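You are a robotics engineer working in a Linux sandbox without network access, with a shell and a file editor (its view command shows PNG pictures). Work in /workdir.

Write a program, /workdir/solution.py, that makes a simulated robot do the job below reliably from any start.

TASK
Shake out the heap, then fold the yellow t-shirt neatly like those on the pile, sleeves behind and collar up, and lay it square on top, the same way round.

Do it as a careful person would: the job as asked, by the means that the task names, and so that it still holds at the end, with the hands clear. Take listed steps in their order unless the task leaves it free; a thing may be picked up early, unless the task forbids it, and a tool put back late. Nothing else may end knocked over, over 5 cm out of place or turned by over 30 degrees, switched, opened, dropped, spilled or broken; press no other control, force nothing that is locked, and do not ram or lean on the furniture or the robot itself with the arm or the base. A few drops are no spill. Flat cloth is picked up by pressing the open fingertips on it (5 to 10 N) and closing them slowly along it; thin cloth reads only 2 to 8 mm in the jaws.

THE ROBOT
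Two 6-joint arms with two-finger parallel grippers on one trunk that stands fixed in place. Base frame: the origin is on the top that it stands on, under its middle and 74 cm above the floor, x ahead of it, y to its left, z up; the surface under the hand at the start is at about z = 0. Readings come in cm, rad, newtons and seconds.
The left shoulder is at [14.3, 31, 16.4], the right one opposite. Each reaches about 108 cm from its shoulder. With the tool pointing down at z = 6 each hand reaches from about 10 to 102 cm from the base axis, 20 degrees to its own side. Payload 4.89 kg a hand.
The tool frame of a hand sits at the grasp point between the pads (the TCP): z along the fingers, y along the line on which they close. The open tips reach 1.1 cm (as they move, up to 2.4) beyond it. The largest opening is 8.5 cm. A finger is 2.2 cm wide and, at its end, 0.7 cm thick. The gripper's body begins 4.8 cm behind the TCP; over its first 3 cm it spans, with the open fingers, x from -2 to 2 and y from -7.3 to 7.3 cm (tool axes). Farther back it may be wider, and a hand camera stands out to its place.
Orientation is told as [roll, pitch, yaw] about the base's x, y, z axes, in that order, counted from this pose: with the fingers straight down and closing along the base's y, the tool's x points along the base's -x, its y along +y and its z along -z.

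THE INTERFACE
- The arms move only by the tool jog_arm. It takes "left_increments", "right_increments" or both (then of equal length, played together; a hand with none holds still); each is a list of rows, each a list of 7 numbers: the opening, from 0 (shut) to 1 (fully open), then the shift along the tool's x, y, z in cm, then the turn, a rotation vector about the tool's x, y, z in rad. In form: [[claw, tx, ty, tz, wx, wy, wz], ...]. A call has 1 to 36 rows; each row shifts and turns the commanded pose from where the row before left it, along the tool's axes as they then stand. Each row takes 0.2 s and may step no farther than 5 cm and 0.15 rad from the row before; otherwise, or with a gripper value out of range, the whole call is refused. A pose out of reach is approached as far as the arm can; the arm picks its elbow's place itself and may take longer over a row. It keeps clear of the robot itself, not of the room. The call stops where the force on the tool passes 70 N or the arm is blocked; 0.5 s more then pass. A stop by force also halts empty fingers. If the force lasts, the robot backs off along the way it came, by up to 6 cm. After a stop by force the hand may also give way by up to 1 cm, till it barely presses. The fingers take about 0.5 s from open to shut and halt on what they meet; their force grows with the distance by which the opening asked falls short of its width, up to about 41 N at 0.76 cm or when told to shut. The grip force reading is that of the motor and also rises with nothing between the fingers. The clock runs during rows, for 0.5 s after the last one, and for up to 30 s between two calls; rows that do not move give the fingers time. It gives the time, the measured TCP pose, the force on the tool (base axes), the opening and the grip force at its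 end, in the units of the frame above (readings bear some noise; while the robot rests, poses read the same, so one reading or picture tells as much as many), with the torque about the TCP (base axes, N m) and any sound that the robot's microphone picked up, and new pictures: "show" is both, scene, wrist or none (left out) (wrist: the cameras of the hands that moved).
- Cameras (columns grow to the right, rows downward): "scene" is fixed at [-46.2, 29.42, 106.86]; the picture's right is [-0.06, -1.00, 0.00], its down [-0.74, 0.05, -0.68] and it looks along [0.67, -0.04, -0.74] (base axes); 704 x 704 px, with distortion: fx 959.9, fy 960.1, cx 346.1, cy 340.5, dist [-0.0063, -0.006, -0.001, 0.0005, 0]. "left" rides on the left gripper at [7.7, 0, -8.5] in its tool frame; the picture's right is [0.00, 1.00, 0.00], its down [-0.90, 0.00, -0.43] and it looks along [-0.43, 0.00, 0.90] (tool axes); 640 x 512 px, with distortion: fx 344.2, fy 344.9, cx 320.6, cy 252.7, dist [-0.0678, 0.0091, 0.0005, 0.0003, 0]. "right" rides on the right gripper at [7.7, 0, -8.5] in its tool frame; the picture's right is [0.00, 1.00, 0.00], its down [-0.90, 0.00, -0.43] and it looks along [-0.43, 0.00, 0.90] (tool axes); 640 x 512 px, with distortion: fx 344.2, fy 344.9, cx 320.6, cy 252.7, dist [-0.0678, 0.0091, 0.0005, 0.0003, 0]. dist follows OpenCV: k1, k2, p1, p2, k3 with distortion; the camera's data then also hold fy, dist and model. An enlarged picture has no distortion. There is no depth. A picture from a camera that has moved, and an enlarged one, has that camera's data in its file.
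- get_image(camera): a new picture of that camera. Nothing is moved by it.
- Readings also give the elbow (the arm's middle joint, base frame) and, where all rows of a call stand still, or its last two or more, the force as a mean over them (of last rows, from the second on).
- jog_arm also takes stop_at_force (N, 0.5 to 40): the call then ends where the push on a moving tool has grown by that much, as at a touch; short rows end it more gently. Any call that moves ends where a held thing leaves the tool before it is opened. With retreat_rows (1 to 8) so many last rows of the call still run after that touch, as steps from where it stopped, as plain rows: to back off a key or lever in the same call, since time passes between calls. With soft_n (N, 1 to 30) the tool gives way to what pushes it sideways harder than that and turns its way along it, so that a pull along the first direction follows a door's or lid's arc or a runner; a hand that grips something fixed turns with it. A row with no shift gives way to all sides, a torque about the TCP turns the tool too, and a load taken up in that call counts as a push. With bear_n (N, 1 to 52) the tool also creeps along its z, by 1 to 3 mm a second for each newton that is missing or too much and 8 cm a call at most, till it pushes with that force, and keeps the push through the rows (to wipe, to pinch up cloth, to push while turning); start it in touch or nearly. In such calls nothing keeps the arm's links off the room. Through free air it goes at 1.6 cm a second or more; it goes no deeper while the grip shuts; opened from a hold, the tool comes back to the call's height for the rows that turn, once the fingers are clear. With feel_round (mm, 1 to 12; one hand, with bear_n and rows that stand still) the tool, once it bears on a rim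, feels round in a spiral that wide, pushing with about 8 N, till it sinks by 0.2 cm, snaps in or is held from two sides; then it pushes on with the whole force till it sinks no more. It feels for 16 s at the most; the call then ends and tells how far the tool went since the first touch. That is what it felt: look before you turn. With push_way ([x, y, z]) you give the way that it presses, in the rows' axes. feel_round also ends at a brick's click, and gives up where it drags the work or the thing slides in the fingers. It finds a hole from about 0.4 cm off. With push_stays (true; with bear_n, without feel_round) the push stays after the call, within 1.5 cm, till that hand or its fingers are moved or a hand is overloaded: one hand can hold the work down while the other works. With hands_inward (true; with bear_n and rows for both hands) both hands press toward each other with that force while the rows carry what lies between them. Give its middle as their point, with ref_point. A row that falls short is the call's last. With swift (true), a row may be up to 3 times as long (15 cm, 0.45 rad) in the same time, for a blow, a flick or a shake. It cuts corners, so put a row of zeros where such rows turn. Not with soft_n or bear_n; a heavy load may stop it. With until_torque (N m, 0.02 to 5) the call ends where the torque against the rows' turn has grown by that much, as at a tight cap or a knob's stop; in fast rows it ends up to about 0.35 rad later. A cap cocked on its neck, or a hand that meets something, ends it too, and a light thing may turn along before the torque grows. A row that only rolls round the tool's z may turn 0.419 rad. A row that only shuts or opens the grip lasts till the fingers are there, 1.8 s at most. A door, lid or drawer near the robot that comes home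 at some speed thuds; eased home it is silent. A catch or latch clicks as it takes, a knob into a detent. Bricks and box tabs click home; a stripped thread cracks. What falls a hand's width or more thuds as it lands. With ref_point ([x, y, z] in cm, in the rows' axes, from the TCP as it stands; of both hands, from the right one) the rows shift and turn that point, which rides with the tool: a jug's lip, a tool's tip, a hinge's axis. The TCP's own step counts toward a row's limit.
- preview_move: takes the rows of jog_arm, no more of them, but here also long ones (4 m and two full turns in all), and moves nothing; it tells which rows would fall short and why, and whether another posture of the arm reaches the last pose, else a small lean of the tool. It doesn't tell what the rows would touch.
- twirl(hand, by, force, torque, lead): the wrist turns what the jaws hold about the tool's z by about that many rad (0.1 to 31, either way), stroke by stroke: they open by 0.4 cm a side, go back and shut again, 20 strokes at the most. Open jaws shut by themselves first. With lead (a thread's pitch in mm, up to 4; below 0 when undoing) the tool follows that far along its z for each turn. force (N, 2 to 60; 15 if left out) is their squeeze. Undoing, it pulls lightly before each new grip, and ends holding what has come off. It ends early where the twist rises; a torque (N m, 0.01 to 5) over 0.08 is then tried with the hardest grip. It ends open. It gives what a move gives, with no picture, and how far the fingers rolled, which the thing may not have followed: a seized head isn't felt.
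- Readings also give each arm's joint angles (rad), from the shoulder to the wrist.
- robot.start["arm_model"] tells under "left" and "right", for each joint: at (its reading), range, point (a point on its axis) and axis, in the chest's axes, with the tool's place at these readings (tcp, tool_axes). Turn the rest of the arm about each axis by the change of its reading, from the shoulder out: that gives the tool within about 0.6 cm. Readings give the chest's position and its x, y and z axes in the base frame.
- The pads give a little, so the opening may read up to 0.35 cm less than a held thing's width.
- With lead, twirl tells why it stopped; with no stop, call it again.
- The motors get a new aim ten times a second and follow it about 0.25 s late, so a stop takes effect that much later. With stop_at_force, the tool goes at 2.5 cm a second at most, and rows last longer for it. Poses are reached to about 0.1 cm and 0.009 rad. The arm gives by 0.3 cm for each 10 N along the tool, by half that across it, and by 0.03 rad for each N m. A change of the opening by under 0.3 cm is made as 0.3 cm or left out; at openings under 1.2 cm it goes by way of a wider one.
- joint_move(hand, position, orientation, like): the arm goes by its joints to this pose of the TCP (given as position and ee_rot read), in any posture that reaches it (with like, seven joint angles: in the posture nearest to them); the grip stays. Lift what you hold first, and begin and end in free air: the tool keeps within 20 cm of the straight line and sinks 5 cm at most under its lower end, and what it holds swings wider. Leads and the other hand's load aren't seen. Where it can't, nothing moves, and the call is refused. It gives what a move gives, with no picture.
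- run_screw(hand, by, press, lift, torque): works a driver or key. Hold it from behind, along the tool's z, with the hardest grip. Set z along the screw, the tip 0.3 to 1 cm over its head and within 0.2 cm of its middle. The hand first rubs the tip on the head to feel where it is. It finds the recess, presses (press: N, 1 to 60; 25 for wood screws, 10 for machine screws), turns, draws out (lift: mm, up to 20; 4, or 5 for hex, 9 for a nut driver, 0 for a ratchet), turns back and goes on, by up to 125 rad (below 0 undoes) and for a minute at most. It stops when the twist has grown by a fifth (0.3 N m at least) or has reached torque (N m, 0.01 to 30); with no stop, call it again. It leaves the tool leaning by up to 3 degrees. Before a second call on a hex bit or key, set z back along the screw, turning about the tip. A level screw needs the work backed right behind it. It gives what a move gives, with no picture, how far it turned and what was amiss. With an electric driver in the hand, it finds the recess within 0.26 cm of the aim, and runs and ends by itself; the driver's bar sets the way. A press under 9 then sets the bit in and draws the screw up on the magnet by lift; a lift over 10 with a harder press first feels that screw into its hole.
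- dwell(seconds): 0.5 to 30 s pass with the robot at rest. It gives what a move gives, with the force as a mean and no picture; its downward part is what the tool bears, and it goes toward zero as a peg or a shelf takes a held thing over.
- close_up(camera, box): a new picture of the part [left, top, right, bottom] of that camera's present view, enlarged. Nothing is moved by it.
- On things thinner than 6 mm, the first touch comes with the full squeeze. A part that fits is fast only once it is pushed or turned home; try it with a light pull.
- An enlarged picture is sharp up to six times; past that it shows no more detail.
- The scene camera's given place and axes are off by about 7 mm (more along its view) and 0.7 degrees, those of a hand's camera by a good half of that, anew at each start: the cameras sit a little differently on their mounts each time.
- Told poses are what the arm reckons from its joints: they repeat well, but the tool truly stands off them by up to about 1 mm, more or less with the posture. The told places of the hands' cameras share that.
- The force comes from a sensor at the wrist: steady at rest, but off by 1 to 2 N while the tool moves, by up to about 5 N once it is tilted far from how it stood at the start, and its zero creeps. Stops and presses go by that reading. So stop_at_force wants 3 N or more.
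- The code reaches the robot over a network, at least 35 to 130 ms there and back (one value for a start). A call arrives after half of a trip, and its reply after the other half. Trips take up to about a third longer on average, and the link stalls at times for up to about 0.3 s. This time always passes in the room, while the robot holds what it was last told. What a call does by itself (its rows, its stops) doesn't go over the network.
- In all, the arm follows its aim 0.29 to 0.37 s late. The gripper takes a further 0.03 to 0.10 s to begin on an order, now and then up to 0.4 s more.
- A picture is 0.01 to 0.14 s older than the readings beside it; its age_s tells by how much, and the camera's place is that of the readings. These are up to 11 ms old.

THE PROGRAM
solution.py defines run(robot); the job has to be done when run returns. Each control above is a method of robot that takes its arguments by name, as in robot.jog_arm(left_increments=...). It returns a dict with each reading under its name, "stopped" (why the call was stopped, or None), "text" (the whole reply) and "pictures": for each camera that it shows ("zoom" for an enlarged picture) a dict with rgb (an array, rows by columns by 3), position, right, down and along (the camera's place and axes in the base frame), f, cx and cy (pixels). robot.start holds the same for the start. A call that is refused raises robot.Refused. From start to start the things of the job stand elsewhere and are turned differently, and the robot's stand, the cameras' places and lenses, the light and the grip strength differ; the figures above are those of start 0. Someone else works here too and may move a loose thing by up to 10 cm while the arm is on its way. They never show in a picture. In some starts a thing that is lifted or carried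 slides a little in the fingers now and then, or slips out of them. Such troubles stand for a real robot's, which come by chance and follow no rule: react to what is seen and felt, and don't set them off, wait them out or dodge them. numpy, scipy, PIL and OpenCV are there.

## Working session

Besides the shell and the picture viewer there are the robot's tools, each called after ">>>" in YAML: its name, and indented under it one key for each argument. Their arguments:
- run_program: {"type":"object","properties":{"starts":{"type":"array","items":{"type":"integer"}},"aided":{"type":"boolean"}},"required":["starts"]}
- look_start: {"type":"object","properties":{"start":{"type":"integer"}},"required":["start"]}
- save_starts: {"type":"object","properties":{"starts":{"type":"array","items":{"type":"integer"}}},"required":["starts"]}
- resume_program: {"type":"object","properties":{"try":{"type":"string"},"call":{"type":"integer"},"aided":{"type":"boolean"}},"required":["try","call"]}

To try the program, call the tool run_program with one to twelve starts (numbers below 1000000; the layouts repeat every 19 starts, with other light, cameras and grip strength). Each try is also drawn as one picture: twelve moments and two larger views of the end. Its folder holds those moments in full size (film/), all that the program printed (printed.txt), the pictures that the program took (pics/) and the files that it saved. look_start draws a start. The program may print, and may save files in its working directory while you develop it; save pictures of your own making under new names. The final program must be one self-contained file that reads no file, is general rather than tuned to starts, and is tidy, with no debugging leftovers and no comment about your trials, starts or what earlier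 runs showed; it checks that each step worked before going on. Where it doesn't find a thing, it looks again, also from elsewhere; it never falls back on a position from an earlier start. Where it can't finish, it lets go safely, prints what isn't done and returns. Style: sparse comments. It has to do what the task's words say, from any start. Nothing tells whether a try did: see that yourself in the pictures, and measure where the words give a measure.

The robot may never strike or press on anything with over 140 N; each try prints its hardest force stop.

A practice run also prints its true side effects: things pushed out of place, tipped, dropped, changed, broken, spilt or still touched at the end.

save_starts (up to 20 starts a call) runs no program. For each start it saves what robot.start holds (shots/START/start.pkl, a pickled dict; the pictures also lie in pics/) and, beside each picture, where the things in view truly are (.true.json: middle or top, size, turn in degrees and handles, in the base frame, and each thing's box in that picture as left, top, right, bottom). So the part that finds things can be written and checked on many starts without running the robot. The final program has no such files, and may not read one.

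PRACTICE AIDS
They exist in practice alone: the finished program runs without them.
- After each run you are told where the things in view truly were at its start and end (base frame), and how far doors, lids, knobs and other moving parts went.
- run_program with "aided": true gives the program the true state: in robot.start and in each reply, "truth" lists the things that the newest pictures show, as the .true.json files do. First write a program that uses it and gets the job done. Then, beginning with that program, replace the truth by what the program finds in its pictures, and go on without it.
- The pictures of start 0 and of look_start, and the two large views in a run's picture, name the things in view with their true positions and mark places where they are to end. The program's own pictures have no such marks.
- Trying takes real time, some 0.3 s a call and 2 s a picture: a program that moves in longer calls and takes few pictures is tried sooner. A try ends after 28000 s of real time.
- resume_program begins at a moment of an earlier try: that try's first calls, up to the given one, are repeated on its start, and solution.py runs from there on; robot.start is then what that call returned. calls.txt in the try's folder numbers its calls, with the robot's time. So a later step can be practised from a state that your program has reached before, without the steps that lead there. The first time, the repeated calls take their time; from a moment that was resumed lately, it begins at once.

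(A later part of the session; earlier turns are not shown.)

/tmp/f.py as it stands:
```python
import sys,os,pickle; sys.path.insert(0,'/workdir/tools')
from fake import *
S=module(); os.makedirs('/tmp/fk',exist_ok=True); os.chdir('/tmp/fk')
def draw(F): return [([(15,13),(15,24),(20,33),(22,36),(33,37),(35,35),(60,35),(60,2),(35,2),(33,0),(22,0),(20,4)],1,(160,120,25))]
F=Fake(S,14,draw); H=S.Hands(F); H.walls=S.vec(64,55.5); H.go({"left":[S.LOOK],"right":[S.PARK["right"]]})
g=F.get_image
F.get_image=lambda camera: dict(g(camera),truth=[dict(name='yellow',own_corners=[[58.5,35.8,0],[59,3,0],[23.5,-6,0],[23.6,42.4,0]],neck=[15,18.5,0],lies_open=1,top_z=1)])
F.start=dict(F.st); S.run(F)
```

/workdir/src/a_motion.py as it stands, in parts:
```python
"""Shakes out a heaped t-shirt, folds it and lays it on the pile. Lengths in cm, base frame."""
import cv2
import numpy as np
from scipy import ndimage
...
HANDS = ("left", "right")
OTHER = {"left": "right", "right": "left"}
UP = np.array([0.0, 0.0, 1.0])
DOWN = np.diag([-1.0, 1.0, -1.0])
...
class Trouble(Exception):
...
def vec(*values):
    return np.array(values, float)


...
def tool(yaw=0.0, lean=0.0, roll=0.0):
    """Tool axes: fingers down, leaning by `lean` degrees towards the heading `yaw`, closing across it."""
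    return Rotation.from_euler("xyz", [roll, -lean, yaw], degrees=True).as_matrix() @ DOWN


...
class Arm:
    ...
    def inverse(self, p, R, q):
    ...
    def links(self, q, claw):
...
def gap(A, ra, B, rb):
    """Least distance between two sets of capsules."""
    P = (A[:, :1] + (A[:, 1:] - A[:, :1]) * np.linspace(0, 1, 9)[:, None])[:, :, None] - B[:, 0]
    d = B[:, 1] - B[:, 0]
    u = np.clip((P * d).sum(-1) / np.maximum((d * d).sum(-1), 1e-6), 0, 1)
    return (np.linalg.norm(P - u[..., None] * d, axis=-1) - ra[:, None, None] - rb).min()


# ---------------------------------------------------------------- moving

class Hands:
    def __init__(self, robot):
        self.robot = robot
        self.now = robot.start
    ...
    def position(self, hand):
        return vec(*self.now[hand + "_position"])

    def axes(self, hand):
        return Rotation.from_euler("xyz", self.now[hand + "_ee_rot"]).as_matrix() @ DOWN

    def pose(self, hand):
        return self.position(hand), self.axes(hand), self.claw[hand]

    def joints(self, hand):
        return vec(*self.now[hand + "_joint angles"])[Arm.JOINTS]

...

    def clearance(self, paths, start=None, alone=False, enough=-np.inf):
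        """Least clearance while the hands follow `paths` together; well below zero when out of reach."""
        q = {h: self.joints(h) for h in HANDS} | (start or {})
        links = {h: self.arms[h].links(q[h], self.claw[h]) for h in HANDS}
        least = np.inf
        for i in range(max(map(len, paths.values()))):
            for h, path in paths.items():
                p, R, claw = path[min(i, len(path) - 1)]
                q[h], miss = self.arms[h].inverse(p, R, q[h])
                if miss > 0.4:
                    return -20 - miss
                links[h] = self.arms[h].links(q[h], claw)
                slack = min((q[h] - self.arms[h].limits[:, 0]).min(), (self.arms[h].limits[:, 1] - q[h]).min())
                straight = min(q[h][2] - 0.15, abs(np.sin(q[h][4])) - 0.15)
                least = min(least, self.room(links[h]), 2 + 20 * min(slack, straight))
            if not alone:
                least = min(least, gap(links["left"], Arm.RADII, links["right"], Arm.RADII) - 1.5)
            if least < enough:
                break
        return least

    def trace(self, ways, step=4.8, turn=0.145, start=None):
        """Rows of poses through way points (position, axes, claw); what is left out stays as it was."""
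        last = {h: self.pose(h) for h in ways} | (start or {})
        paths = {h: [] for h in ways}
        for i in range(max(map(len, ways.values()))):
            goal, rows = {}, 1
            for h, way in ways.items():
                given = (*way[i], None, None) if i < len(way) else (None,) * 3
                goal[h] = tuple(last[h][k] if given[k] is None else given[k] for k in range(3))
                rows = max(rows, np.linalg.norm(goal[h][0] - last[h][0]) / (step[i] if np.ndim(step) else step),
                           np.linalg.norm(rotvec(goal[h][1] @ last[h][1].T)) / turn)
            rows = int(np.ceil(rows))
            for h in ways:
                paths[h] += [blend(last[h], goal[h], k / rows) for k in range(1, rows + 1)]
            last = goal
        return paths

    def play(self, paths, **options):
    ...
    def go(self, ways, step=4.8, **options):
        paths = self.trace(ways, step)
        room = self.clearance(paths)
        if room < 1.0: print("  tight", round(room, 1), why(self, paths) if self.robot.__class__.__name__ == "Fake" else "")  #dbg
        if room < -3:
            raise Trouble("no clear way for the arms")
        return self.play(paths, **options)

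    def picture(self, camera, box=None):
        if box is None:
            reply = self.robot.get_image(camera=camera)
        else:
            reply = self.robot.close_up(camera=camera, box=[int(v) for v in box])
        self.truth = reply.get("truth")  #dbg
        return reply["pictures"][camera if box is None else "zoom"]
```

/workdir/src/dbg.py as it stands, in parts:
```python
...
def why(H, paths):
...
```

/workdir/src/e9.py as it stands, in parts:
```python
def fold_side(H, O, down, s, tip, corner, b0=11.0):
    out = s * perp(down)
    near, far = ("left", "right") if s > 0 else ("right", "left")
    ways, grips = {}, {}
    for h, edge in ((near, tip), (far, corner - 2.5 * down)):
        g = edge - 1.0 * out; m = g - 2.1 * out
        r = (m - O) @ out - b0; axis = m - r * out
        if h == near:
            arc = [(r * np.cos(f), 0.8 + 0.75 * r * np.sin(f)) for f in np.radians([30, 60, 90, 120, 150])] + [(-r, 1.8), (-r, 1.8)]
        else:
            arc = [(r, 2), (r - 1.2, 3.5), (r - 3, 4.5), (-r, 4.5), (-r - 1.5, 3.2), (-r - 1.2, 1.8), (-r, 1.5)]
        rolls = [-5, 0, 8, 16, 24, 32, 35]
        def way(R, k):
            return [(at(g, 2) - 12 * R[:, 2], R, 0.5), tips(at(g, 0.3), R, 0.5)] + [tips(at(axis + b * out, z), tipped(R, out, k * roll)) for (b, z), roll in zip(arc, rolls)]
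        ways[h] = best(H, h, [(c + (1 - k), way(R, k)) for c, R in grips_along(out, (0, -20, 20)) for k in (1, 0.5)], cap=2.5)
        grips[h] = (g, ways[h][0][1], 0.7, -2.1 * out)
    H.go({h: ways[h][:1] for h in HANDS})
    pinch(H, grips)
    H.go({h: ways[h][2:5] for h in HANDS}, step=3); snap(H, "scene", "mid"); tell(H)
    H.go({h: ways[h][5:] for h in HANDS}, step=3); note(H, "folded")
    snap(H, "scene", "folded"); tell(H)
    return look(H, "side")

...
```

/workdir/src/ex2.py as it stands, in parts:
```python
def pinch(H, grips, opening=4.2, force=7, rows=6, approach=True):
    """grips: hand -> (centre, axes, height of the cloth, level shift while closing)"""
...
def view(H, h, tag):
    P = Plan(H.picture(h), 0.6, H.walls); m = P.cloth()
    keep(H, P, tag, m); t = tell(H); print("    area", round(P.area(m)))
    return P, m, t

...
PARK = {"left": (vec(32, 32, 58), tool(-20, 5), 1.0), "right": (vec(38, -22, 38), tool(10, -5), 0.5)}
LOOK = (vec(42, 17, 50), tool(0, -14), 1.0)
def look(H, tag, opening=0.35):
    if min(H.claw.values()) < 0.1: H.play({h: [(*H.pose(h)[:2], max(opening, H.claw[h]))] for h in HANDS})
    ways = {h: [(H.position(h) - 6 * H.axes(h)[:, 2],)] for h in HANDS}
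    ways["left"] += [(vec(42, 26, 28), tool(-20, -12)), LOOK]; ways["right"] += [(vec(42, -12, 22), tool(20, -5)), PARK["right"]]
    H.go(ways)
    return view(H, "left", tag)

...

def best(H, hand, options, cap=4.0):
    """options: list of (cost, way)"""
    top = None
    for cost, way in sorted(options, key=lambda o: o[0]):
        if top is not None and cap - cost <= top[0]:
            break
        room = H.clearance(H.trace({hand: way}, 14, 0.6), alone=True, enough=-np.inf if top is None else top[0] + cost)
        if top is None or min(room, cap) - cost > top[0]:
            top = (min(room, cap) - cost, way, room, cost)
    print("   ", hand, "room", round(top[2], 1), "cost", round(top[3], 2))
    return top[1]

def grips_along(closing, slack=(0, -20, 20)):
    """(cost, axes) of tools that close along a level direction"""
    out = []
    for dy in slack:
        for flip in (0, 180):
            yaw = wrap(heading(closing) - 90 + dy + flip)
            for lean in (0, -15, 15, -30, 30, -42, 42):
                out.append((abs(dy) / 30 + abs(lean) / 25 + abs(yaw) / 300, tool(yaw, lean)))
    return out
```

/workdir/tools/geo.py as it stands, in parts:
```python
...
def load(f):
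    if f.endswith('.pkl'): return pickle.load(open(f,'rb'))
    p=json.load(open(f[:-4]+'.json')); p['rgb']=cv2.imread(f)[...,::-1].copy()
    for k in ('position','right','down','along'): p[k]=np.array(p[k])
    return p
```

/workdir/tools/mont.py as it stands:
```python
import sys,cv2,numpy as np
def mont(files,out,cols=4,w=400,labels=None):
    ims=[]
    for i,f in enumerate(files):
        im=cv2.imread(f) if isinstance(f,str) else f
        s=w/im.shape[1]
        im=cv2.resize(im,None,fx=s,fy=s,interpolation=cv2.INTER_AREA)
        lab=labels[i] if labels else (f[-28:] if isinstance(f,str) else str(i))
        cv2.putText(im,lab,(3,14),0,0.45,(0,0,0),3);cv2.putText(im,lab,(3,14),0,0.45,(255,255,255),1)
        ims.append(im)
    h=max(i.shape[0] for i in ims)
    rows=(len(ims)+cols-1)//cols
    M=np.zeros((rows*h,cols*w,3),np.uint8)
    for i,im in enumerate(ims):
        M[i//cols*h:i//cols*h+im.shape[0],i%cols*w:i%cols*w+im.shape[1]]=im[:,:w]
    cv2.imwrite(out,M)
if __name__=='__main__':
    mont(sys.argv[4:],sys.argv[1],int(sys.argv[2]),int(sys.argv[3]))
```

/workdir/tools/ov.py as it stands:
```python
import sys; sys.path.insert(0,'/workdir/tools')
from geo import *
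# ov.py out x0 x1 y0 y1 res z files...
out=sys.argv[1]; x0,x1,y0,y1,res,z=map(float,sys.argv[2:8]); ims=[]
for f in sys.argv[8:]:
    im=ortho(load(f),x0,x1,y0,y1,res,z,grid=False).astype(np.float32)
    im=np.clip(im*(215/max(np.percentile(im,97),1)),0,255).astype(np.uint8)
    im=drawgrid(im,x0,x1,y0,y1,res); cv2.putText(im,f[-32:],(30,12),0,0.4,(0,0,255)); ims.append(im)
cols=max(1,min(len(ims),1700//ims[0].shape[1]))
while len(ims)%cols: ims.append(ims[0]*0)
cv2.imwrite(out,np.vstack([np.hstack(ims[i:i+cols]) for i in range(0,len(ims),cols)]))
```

```bash
cd /workdir; python3 - <<'E'
s=open('src/a_motion.py').read()
old=s[s.index("    def clearance("):s.index("    def trace(")]
new='''    def follow(self, hand, path, skip=0, enough=-np.inf):
        """The arm's links along a path and its own least clearance, which is far below zero when out of reach."""
        arm, q, least, shapes = self.arms[hand], self.joints(hand), np.inf, []
        for i, (p, R, claw) in enumerate(path):
            q, miss = arm.inverse(p, R, q)
            if i < skip:
                continue
            shapes.append(arm.links(q, claw))
            slack = min((q - arm.limits[:, 0]).min(), (arm.limits[:, 1] - q).min(), q[2] - 0.15, abs(np.sin(q[4])) - 0.15)
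            least = min(least, -20 - miss if miss > 0.4 else min(self.room(shapes[-1]), 2 + 20 * slack))
            if least < enough:
                break
        return shapes, least

    @staticmethod
    def apart(left, right):
        count = max(len(left), len(right))
        return min(gap(left[min(i, len(left) - 1)], Arm.RADII, right[min(i, len(right) - 1)], Arm.RADII) for i in range(count)) - 2

    def clearance(self, paths):
        followed = [self.follow(h, paths.get(h) or [self.pose(h)]) for h in HANDS]
        return min(*(room for h, (_, room) in zip(HANDS, followed) if h in paths), self.apart(followed[0][0], followed[1][0]))

    def choose(self, options, enough=2.0):
        """Of each hand's (cost, way) options, those that are cheap and leave room; also how much room."""
        ranked = {}
        for h, choices in options.items():
            ranked[h] = []
            for cost, way in sorted(choices, key=lambda choice: choice[0]):
                lead = self.trace({h: way[:1]}, 25, 0.7)[h][:-1]
                shapes, room = self.follow(h, lead + list(way), len(lead), -3)
                ranked[h].append((cost, way, shapes, room))
                if sum(entry[3] >= enough for entry in ranked[h]) >= (24 if len(options) > 1 else 1):
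                    break
        def score(group, room):
            return 2 * min(room, enough) - sum(entry[0] for entry in group)
        groups = sorted(product(*ranked.values()), key=lambda group: -score(group, min(entry[3] for entry in group)))
        best = None
        for group in groups[:700]:
            room = min(entry[3] for entry in group)
            if best and score(group, room) <= best[0]:
                break
            if len(group) > 1:
                room = min(room, self.apart(group[0][2], group[1][2]))
            if not best or score(group, room) > best[0]:
                best = score(group, room), {h: entry[1] for h, entry in zip(ranked, group)}, room
        print("    choose: room %.1f score %.1f" % (best[2], best[0]))  #dbg
        return best[1:]

'''
s=s.replace(old,new).replace('import cv2\n','from itertools import product\n\nimport cv2\n',1)
s=s.replace('''    def picture(self''','''    def travel(self, goals):
        """Quickly through free air to one pose for each hand: straight, one after the other, or by a detour."""
        routes = [{h: [goal] for h, goal in goals.items()}]
        if len(goals) > 1:
            routes += [{first: [goals[first]], OTHER[first]: [(None,), goals[OTHER[first]]]} for first in HANDS]
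        routes += [{h: [READY[h] if h in via else (None,), goals.get(h, (None,))] for h in {*goals, *via}} for via in (HANDS, HANDS[:1], HANDS[1:])]
        routes += [{first: [READY[first], (None,), goals.get(first, (None,))], OTHER[first]: [(None,), READY[OTHER[first]], goals.get(OTHER[first], (None,))]} for first in HANDS]
        enough = min(2.0, self.clearance({h: [self.pose(h)] for h in goals}) - 0.3)
        best = None
        for route in routes:
            room = self.clearance(self.trace(route, 8, 0.3))
            if not best or room > best[0] + 0.3:
                best = room, route
            if room >= enough:
                break
        if best[0] < 1: print("  tight travel", round(best[0], 1), why(self, self.trace(best[1], 8, 0.3)))  #dbg
        if best[0] < -2:
            raise Trouble("no clear way for the arms")
        for i in range(max(map(len, best[1].values()))):
            leg = {h: way[i:i + 1] for h, way in best[1].items() if i < len(way) and way[i][0] is not None}
            if not self.play(self.trace(leg, 9, 0.3), swift=True):
                return False
        return True

    def picture(self''')
s=s.replace('''# ---------------------------------------------------------------- moving
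''','''# ---------------------------------------------------------------- moving

READY = {"left": (vec(40, 26, 32), tool(-20, -5), None), "right": (vec(40, -18, 32), tool(20, -5), None)}

''')
open('src/a_motion.py','w').write(s)
s=open('src/ex2.py').read()
old=s[s.index("    ways = {h: [(H.position(h) - 6"):s.index("    return view(H, \"left\", tag)")]
s=s.replace(old,'''    H.go({h: [(H.position(h) - 4 * H.axes(h)[:, 2] + 2 * UP,), (H.position(h) - 6 * H.axes(h)[:, 2] + 6 * UP,)] for h in HANDS})
    H.travel({"left": LOOK, "right": PARK["right"]})
''')
s=s[:s.index("def best(")]+s[s.index("def grips_along"):]
open('src/ex2.py','w').write(s)
s=open('src/e9.py').read()
s=s.replace("ways, grips = {}, {}","options, grips = {}, {}")
s=s.replace('''        ways[h] = best(H, h, [(c + (1 - k), way(R, k)) for c, R in grips_along(out, (0, -20, 20)) for k in (1, 0.5)], cap=2.5)
        grips[h] = (g, ways[h][0][1], 0.7, -2.1 * out)
    H.go({h: ways[h][:1] for h in HANDS})
    pinch(H, grips)
''','''        options[h] = [(c + (1 - k) * (1 if h == near else 3), way(R, k)) for c, R in grips_along(out, (0, -20, 20)) for k in (1, 0.5, 0)]
        grips[h] = g
    ways, room = H.choose(options)
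    for h in HANDS: print("   ", h, [Rotation.from_matrix(ways[h][i][1] @ DOWN).as_euler("xyz", degrees=True).round(0) for i in (0, -1)])
    H.travel({h: ways[h][0] for h in HANDS})
    pinch(H, {h: (grips[h], ways[h][0][1], 0.7, -2.1 * out) for h in HANDS})
''')
open('src/e9.py','w').write(s)
E
tools/mk.sh src/a_motion.py src/b_see.py src/dbg.py src/ex2.py src/e9.py; time python3 /tmp/f.py
```

```text
    choose: room 1.5 score 1.3
    left [array([ -0., -15.,   0.]), array([-36., -12.,   9.])]
    right [array([0., 0., 0.]), array([0., 0., 0.])]
[2|8] pinched in 3.0 l[55.7, 5.0, 3.3] F[0.0, 0.0, 0.0] w0.3 r[24.1, -3.4, 3.1] F[0.0, 0.0, 0.0] w0.3
    truth H [[58.5, 35.8, 0], [59, 3, 0]] S [[23.5, -6, 0], [23.6, 42.4, 0]] N [15, 18.5, 0] open 1 top 1
[2|12] folded l[55.6, 12.5, 3.4] F[0.0, 0.0, 0.0] w0.3 r[24.0, 19.1, 4.2] F[0.0, 0.0, 0.0] w0.3
    truth H [[58.5, 35.8, 0], [59, 3, 0]] S [[23.5, -6, 0], [23.6, 42.4, 0]] N [15, 18.5, 0] open 1 top 1
    truth H [[58.5, 35.8, 0], [59, 3, 0]] S [[23.5, -6, 0], [23.6, 42.4, 0]] N [15, 18.5, 0] open 1 top 1
    area 1480
    choose: room 1.7 score 1.5
    left [array([  0.,  15., -20.]), array([36., 24., -8.])]
    right [array([  0., -15.,   0.]), array([ 36., -12.,  -9.])]
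[6|22] pinched in 3.0 l[24.6, 39.7, 3.3] F[0.0, 0.0, 0.0] w0.3 r[55.4, 32.7, 3.3] F[0.0, 0.0, 0.0] w0.3
    truth H [[58.5, 35.8, 0], [59, 3, 0]] S [[23.5, -6, 0], [23.6, 42.4, 0]] N [15, 18.5, 0] open 1 top 1
[6|26] folded l[24.7, 18.2, 3.6] F[0.0, 0.0, 0.0] w0.3 r[55.4, 25.8, 3.4] F[0.0, 0.0, 0.0] w0.3
    truth H [[58.5, 35.8, 0], [59, 3, 0]] S [[23.5, -6, 0], [23.6, 42.4, 0]] N [15, 18.5, 0] open 1 top 1
  tight -0.1 ('arms', 'w3-w2', ('right', 3, [54.0, 22.0, 14.0]))
  tight travel 0.5 ('arms', 'w3-cam', ('left', 1, [26.0, 14.0, 14.0]))
    truth H [[58.5, 35.8, 0], [59, 3, 0]] S [[23.5, -6, 0], [23.6, 42.4, 0]] N [15, 18.5, 0] open 1 top 1
    area 1480
real	0m7.026s
user	0m6.917s
sys	0m0.242s
```

>>> resume_program:
  try: "010_start14"
  call: 56
  aided: true

```text
start 14: the program ran to its end; ended at 182 s after 23 calls; force stops 0; side effects: none; picture: runs/011_start14/film.png
truly, at the start (base frame, cm): yellow t-shirt middle [30.5, 26.7, 3.5], its own corners (two of the hem, then the upper outer ends) [[22.4, 27.7, 0.2], [30.2, 29.0, 0.1], [31.4, 16.7, 0.1], [24.9, 34.4, 0.3]], the middle of its top edge [39.3, 20.8, 0.2], 17% lying open; folded blue t-shirt middle [14.9, -19.7, 5.2], turned -96.0 degrees; folded red t-shirt middle [15.0, -20.8, 3.1], turned -95.0 degrees
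truly, at the end (base frame, cm): yellow t-shirt middle [34.8, 18.8, 0.8], its own corners (two of the hem, then the upper outer ends) [[58.3, 24.8, 1.9], [59.1, 13.4, 2.0], [23.7, 17.7, 1.0], [23.4, 18.1, 3.2]], the middle of its top edge [14.9, 18.3, 0.2], 53% lying open
    choose: room 1.5 score 1.3
    left [array([ -0., -15.,   0.]), array([-36., -12.,   9.])]
    right [array([0., 0., 0.]), array([0., 0., 0.])]
[307|150] pinched in 3.8 l[55.9, 4.9, 2.8] F[1.4, -1.8, 6.9] w0.33 r[24.2, -3.4, 2.7] F[-0.8, -0.2, 6.2] w0.22
    truth H [[58.5, 35.8, 1.2], [59.0, 8.7, 4.6]] S [[23.4, 7.8, 9.1], [23.6, 42.4, 0.1]] N [15.4, 18.5, 0.2] open 0.74 top 10.3
[351|155] folded l[55.6, 12.6, 3.4] F[-0.8, 0.0, 1.4] w0.33 r[24.1, 19.2, 4.2] F[0.3, -0.4, 0.2] w0.22
    truth H [[58.7, 35.7, 1.2], [58.7, 11.8, 1.5]] S [[23.5, 19.1, 1.8], [23.6, 42.4, 0.1]] N [15.1, 18.6, 0.2] open 0.68 top 4.0
    truth H [[58.7, 35.7, 1.2], [59.1, 13.4, 2.0]] S [[24.0, 18.9, 2.0], [23.6, 42.4, 0.1]] N [15.1, 18.6, 0.2] open 0.68 top 4.0
    area 1210
    choose: room 1.6 score 1.2
    left [array([ -0.,  15., -20.]), array([36., 24., -8.])]
    right [array([  0., -15.,  -0.]), array([ 36., -12.,  -9.])]
[405|171] pinched in 3.4 l[24.4, 39.8, 2.8] F[1.0, 1.7, 6.8] w0.33 r[55.9, 32.8, 2.8] F[-0.5, 1.2, 6.5] w0.33
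    truth H [[58.3, 29.4, 4.6], [59.1, 13.4, 2.0]] S [[24.0, 19.0, 2.0], [23.4, 30.1, 8.0]] N [15.1, 18.6, 0.2] open 0.59 top 9.6
[451|176] folded l[24.6, 18.4, 3.7] F[1.6, 1.0, 0.4] w0.3 r[55.5, 25.7, 3.4] F[-0.9, -0.5, 0.8] w0.33
    truth H [[58.2, 26.8, 1.9], [59.1, 13.4, 2.0]] S [[23.9, 18.5, 0.8], [23.4, 20.1, 2.0]] N [15.1, 18.5, 0.2] open 0.53 top 4.2
  tight 0.2 
  tight travel 0.6 ('arms', 'w3-cam', ('left', 1, [26.0, 15.0, 14.0]))
    truth H [[58.3, 24.8, 1.9], [59.1, 13.4, 2.0]] S [[23.7, 17.7, 1.0], [23.4, 18.1, 3.2]] N [14.9, 18.3, 0.2] open 0.53 top 4.1
    area 872
```

```bash
cd /workdir; R=$(ls -d runs/* | tail -1); python3 tools/ov.py view/b.png 5 66 -12 48 12 1 $R/v*side.pkl; python3 tools/mont.py view/a.png 4 420 $R/v*mid.png $R/v*folded.png; python3 -c "
import cv2,numpy as np
a=cv2.imread('view/a.png');b=cv2.imread('view/b.png');w=max(a.shape[1],b.shape[1])
cv2.imwrite('view/a.png',np.vstack([np.pad(x,((0,0),(0,w-x.shape[1]),(0,0))) for x in (a,b)]))"; grep -n get_image $R/calls.txt | tail -4
```

```text
67:67 160.0 s get_image
72:72 173.5 s get_image
74:74 176.0 s get_image
79:79 182.1 s get_image
```

View /workdir/view/a.png

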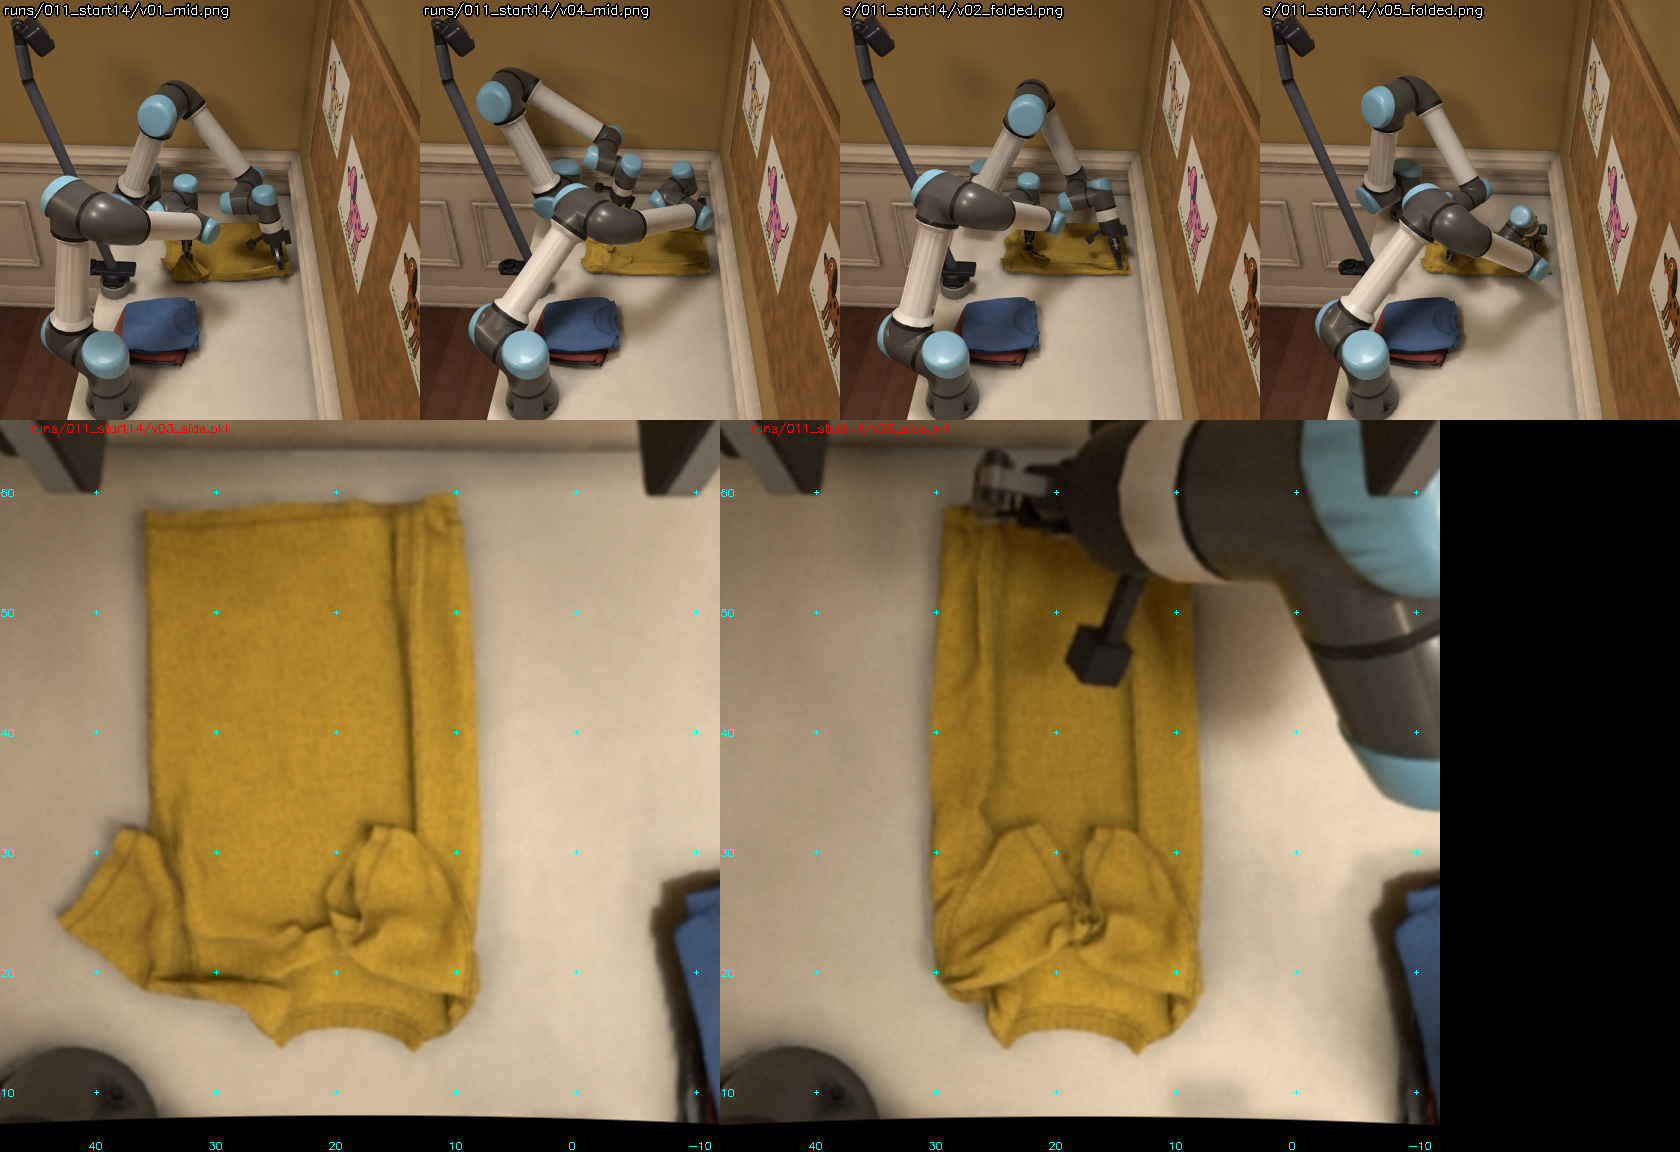

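```bash
cd /workdir; R=runs/011_start14; tail -24 $R/calls.txt; python3 - <<'E'
import cv2,glob,numpy as np
fs=sorted(glob.glob('runs/011_start14/film/*'))
print(fs, cv2.imread(fs[0]).shape)
ims=[]
for f in fs:
    im=cv2.imread(f); h,w=im.shape[:2]; im=cv2.resize(im[int(h*.4):,int(w*.22):int(w*.7)],(400,400)); cv2.putText(im,f[-10:],(5,15),0,0.5,(0,255,255)); ims.append(im)
cv2.imwrite('view/a.png',np.vstack([np.hstack(ims[i:i+4]) for i in (0,4,8)]))
E
```

```text
56 141.0 s get_image
57 144.8 s jog_arm
58 146.4 s jog_arm
59 150.2 s jog_arm
60 152.2 s jog_arm
61 152.4 s get_image
62 154.6 s jog_arm
63 154.8 s get_image
64 156.0 s jog_arm
65 157.6 s jog_arm
66 159.8 s jog_arm
67 160.0 s get_image
68 166.2 s jog_arm
69 168.0 s jog_arm
70 171.4 s jog_arm
71 173.4 s jog_arm
72 173.5 s get_image
73 175.8 s jog_arm
74 176.0 s get_image
75 177.2 s jog_arm
76 178.8 s jog_arm
77 180.1 s jog_arm
78 182.0 s jog_arm
79 182.1 s get_image
['runs/011_start14/film/00_104s.png', 'runs/011_start14/film/01_110s.png', 'runs/011_start14/film/02_120s.png', 'runs/011_start14/film/03_131s.png', 'runs/011_start14/film/04_141s.png', 'runs/011_start14/film/05_150s.png', 'runs/011_start14/film/06_152s.png', 'runs/011_start14/film/07_155s.png', 'runs/011_start14/film/08_166s.png', 'runs/011_start14/film/09_174s.png', 'runs/011_start14/film/10_176s.png', 'runs/011_start14/film/11_182s.png'] (400, 640, 3)
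```

View /workdir/view/a.png

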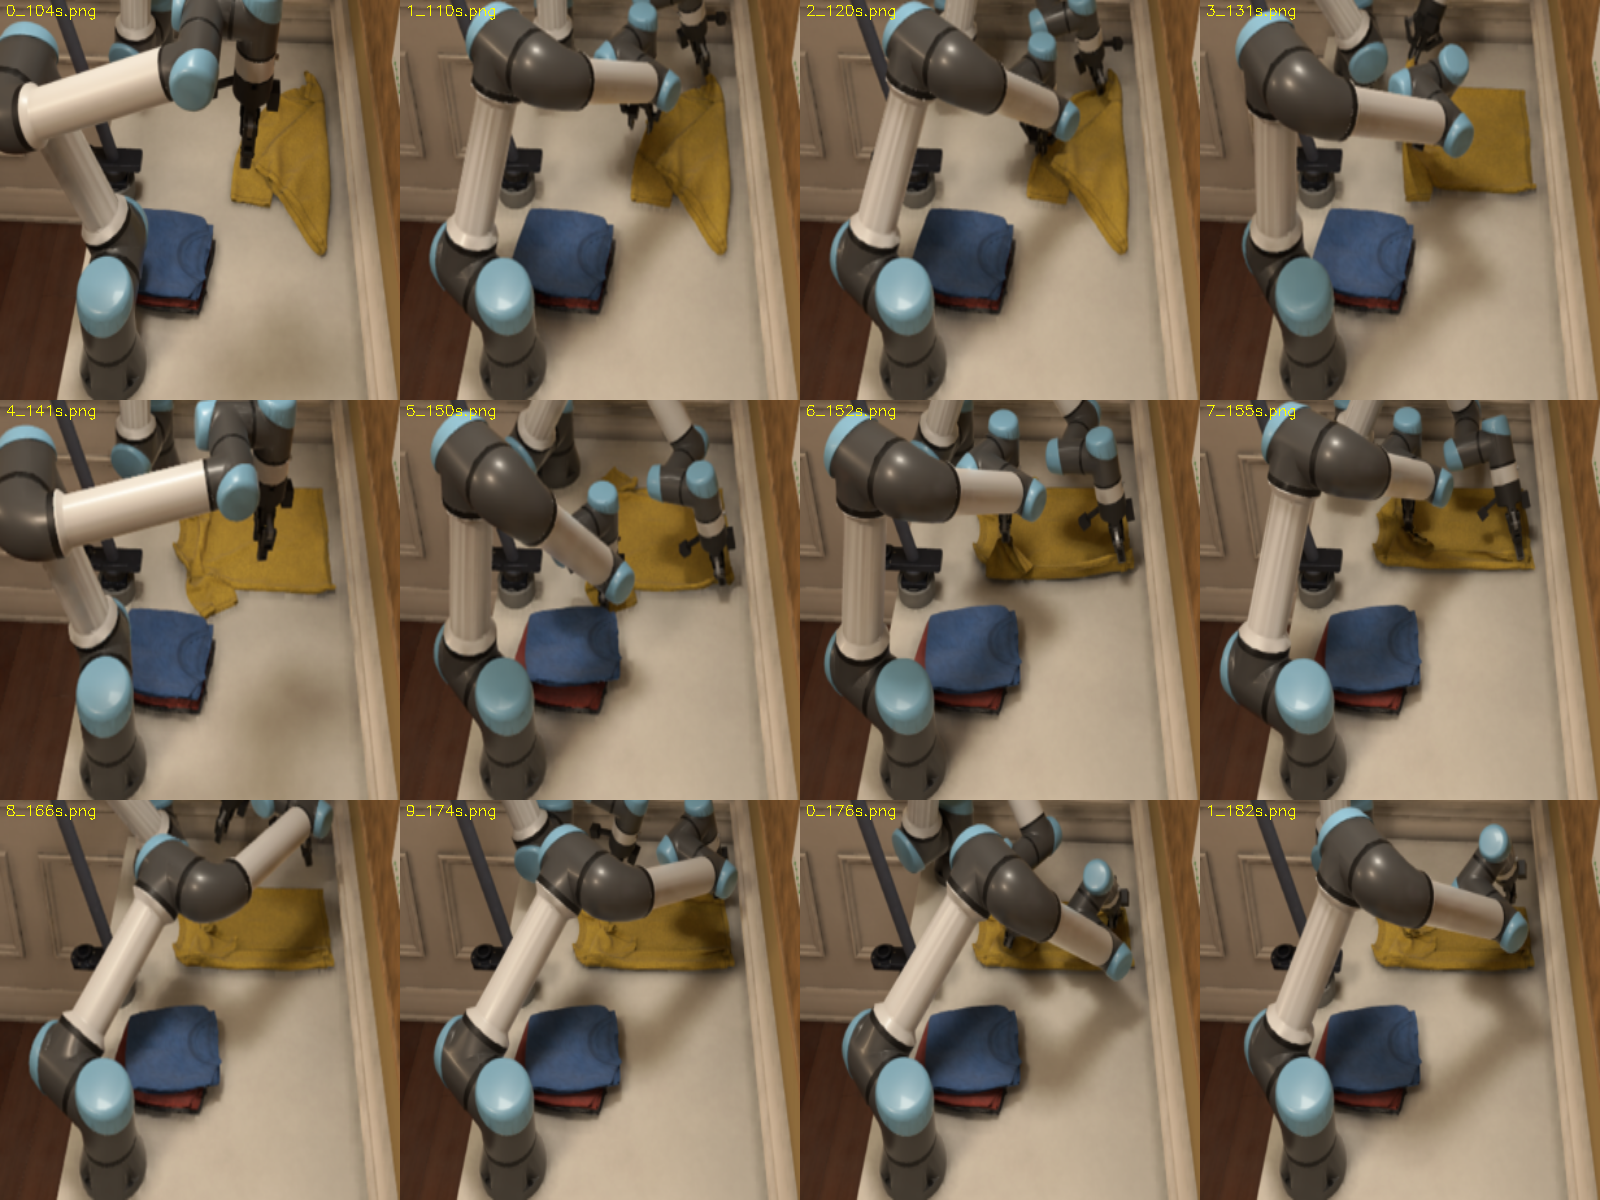

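```bash
cd /workdir; python3 - <<'E'
import pickle,glob
for f in sorted(glob.glob('runs/01[01]_start14/v*.pkl')):
    p=pickle.load(open(f,'rb'))
    print(f,[(t['name'][:12],t.get('centre'),t.get('yaw')) for t in p.get('truth') or [] if 'fold' in t['name']])
E
python3 tools/ov.py view/a.png -4 36 -40 4 14 6.2 runs/010_start14/v01_low.pkl runs/011_start14/v04_mid.pkl; ls runs/011_start14/pics
```

```text
runs/010_start14/v01_low.pkl []
runs/010_start14/v02_in.pkl []
runs/010_start14/v03_in.pkl []
runs/010_start14/v04_in.pkl []
runs/010_start14/v05_flat.pkl [('folded blue ', [14.9, -19.7, 5.2], -96.0), ('folded red t', [15.0, -20.8, 3.1], -95.0), ('folded grey ', [15.6, -20.4, 1.0], -97.0)]
runs/011_start14/v01_mid.pkl []
runs/011_start14/v02_folded.pkl []
runs/011_start14/v03_side.pkl [('folded blue ', [17.4, -18.7, 5.2], -81.0), ('folded red t', [15.0, -20.8, 3.1], -95.0), ('folded grey ', [15.6, -20.4, 1.0], -98.0)]
runs/011_start14/v04_mid.pkl []
runs/011_start14/v05_folded.pkl []
runs/011_start14/v06_side.pkl []
078_left.json
078_left.png
084_scene.json
084_scene.png
086_scene.json
086_scene.png
090_left.json
090_left.png
096_scene.json
096_scene.png
098_scene.json
098_scene.png
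103_left.json
103_left.png
```

View /workdir/view/a.png

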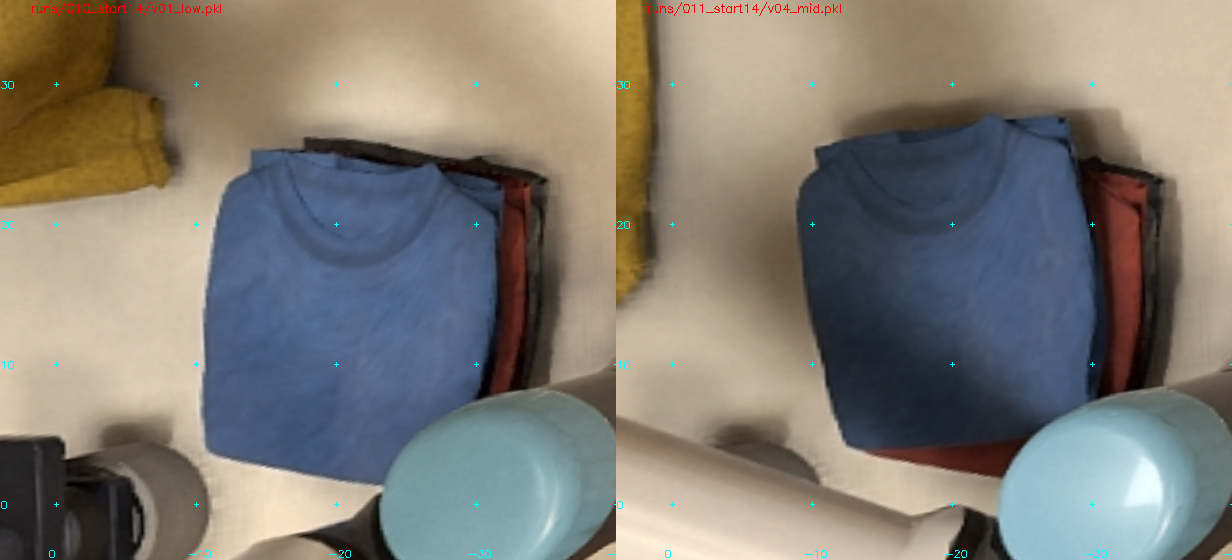

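```bash
cd /workdir; cat >> /tmp/f.py <<'E'
if len(sys.argv)>1:
    for st in F.log[-int(sys.argv[1]):]: print(round(st['time_s'],1),np.round(st['left_position']),np.round(st['right_position']))
E
python3 /tmp/f.py 6 | tail -7; python3 - <<'E'
import json
print(open('/workdir/runs/011_start14/pics/103_left.json').read()[:600])
E
```

```text
    area 1480
24.0 [25. 29. 11.] [55. 29.  7.]
26.0 [25. 18.  4.] [55. 26.  3.]
26.8 [25. 18.  4.] [55. 26.  3.]
28.2 [26. 14. 14.] [54. 22. 14.]
30.0 [26. 14. 14.] [ 38. -22.  38.]
31.6 [42. 17. 50.] [ 38. -22.  38.]
{"position": [36.4, 17.08, 60.09], "right": [-0.0004, 1.0, -0.0045], "down": [0.9794, 0.0013, 0.2021], "along": [0.2021, -0.0044, -0.9794], "f": 344.2, "cx": 320.6, "cy": 252.7, "fy": 344.9, "dist": [-0.0678, 0.0091, 0.0005, 0.0003, 0], "model": "radial", "age_s": 0.098}
```

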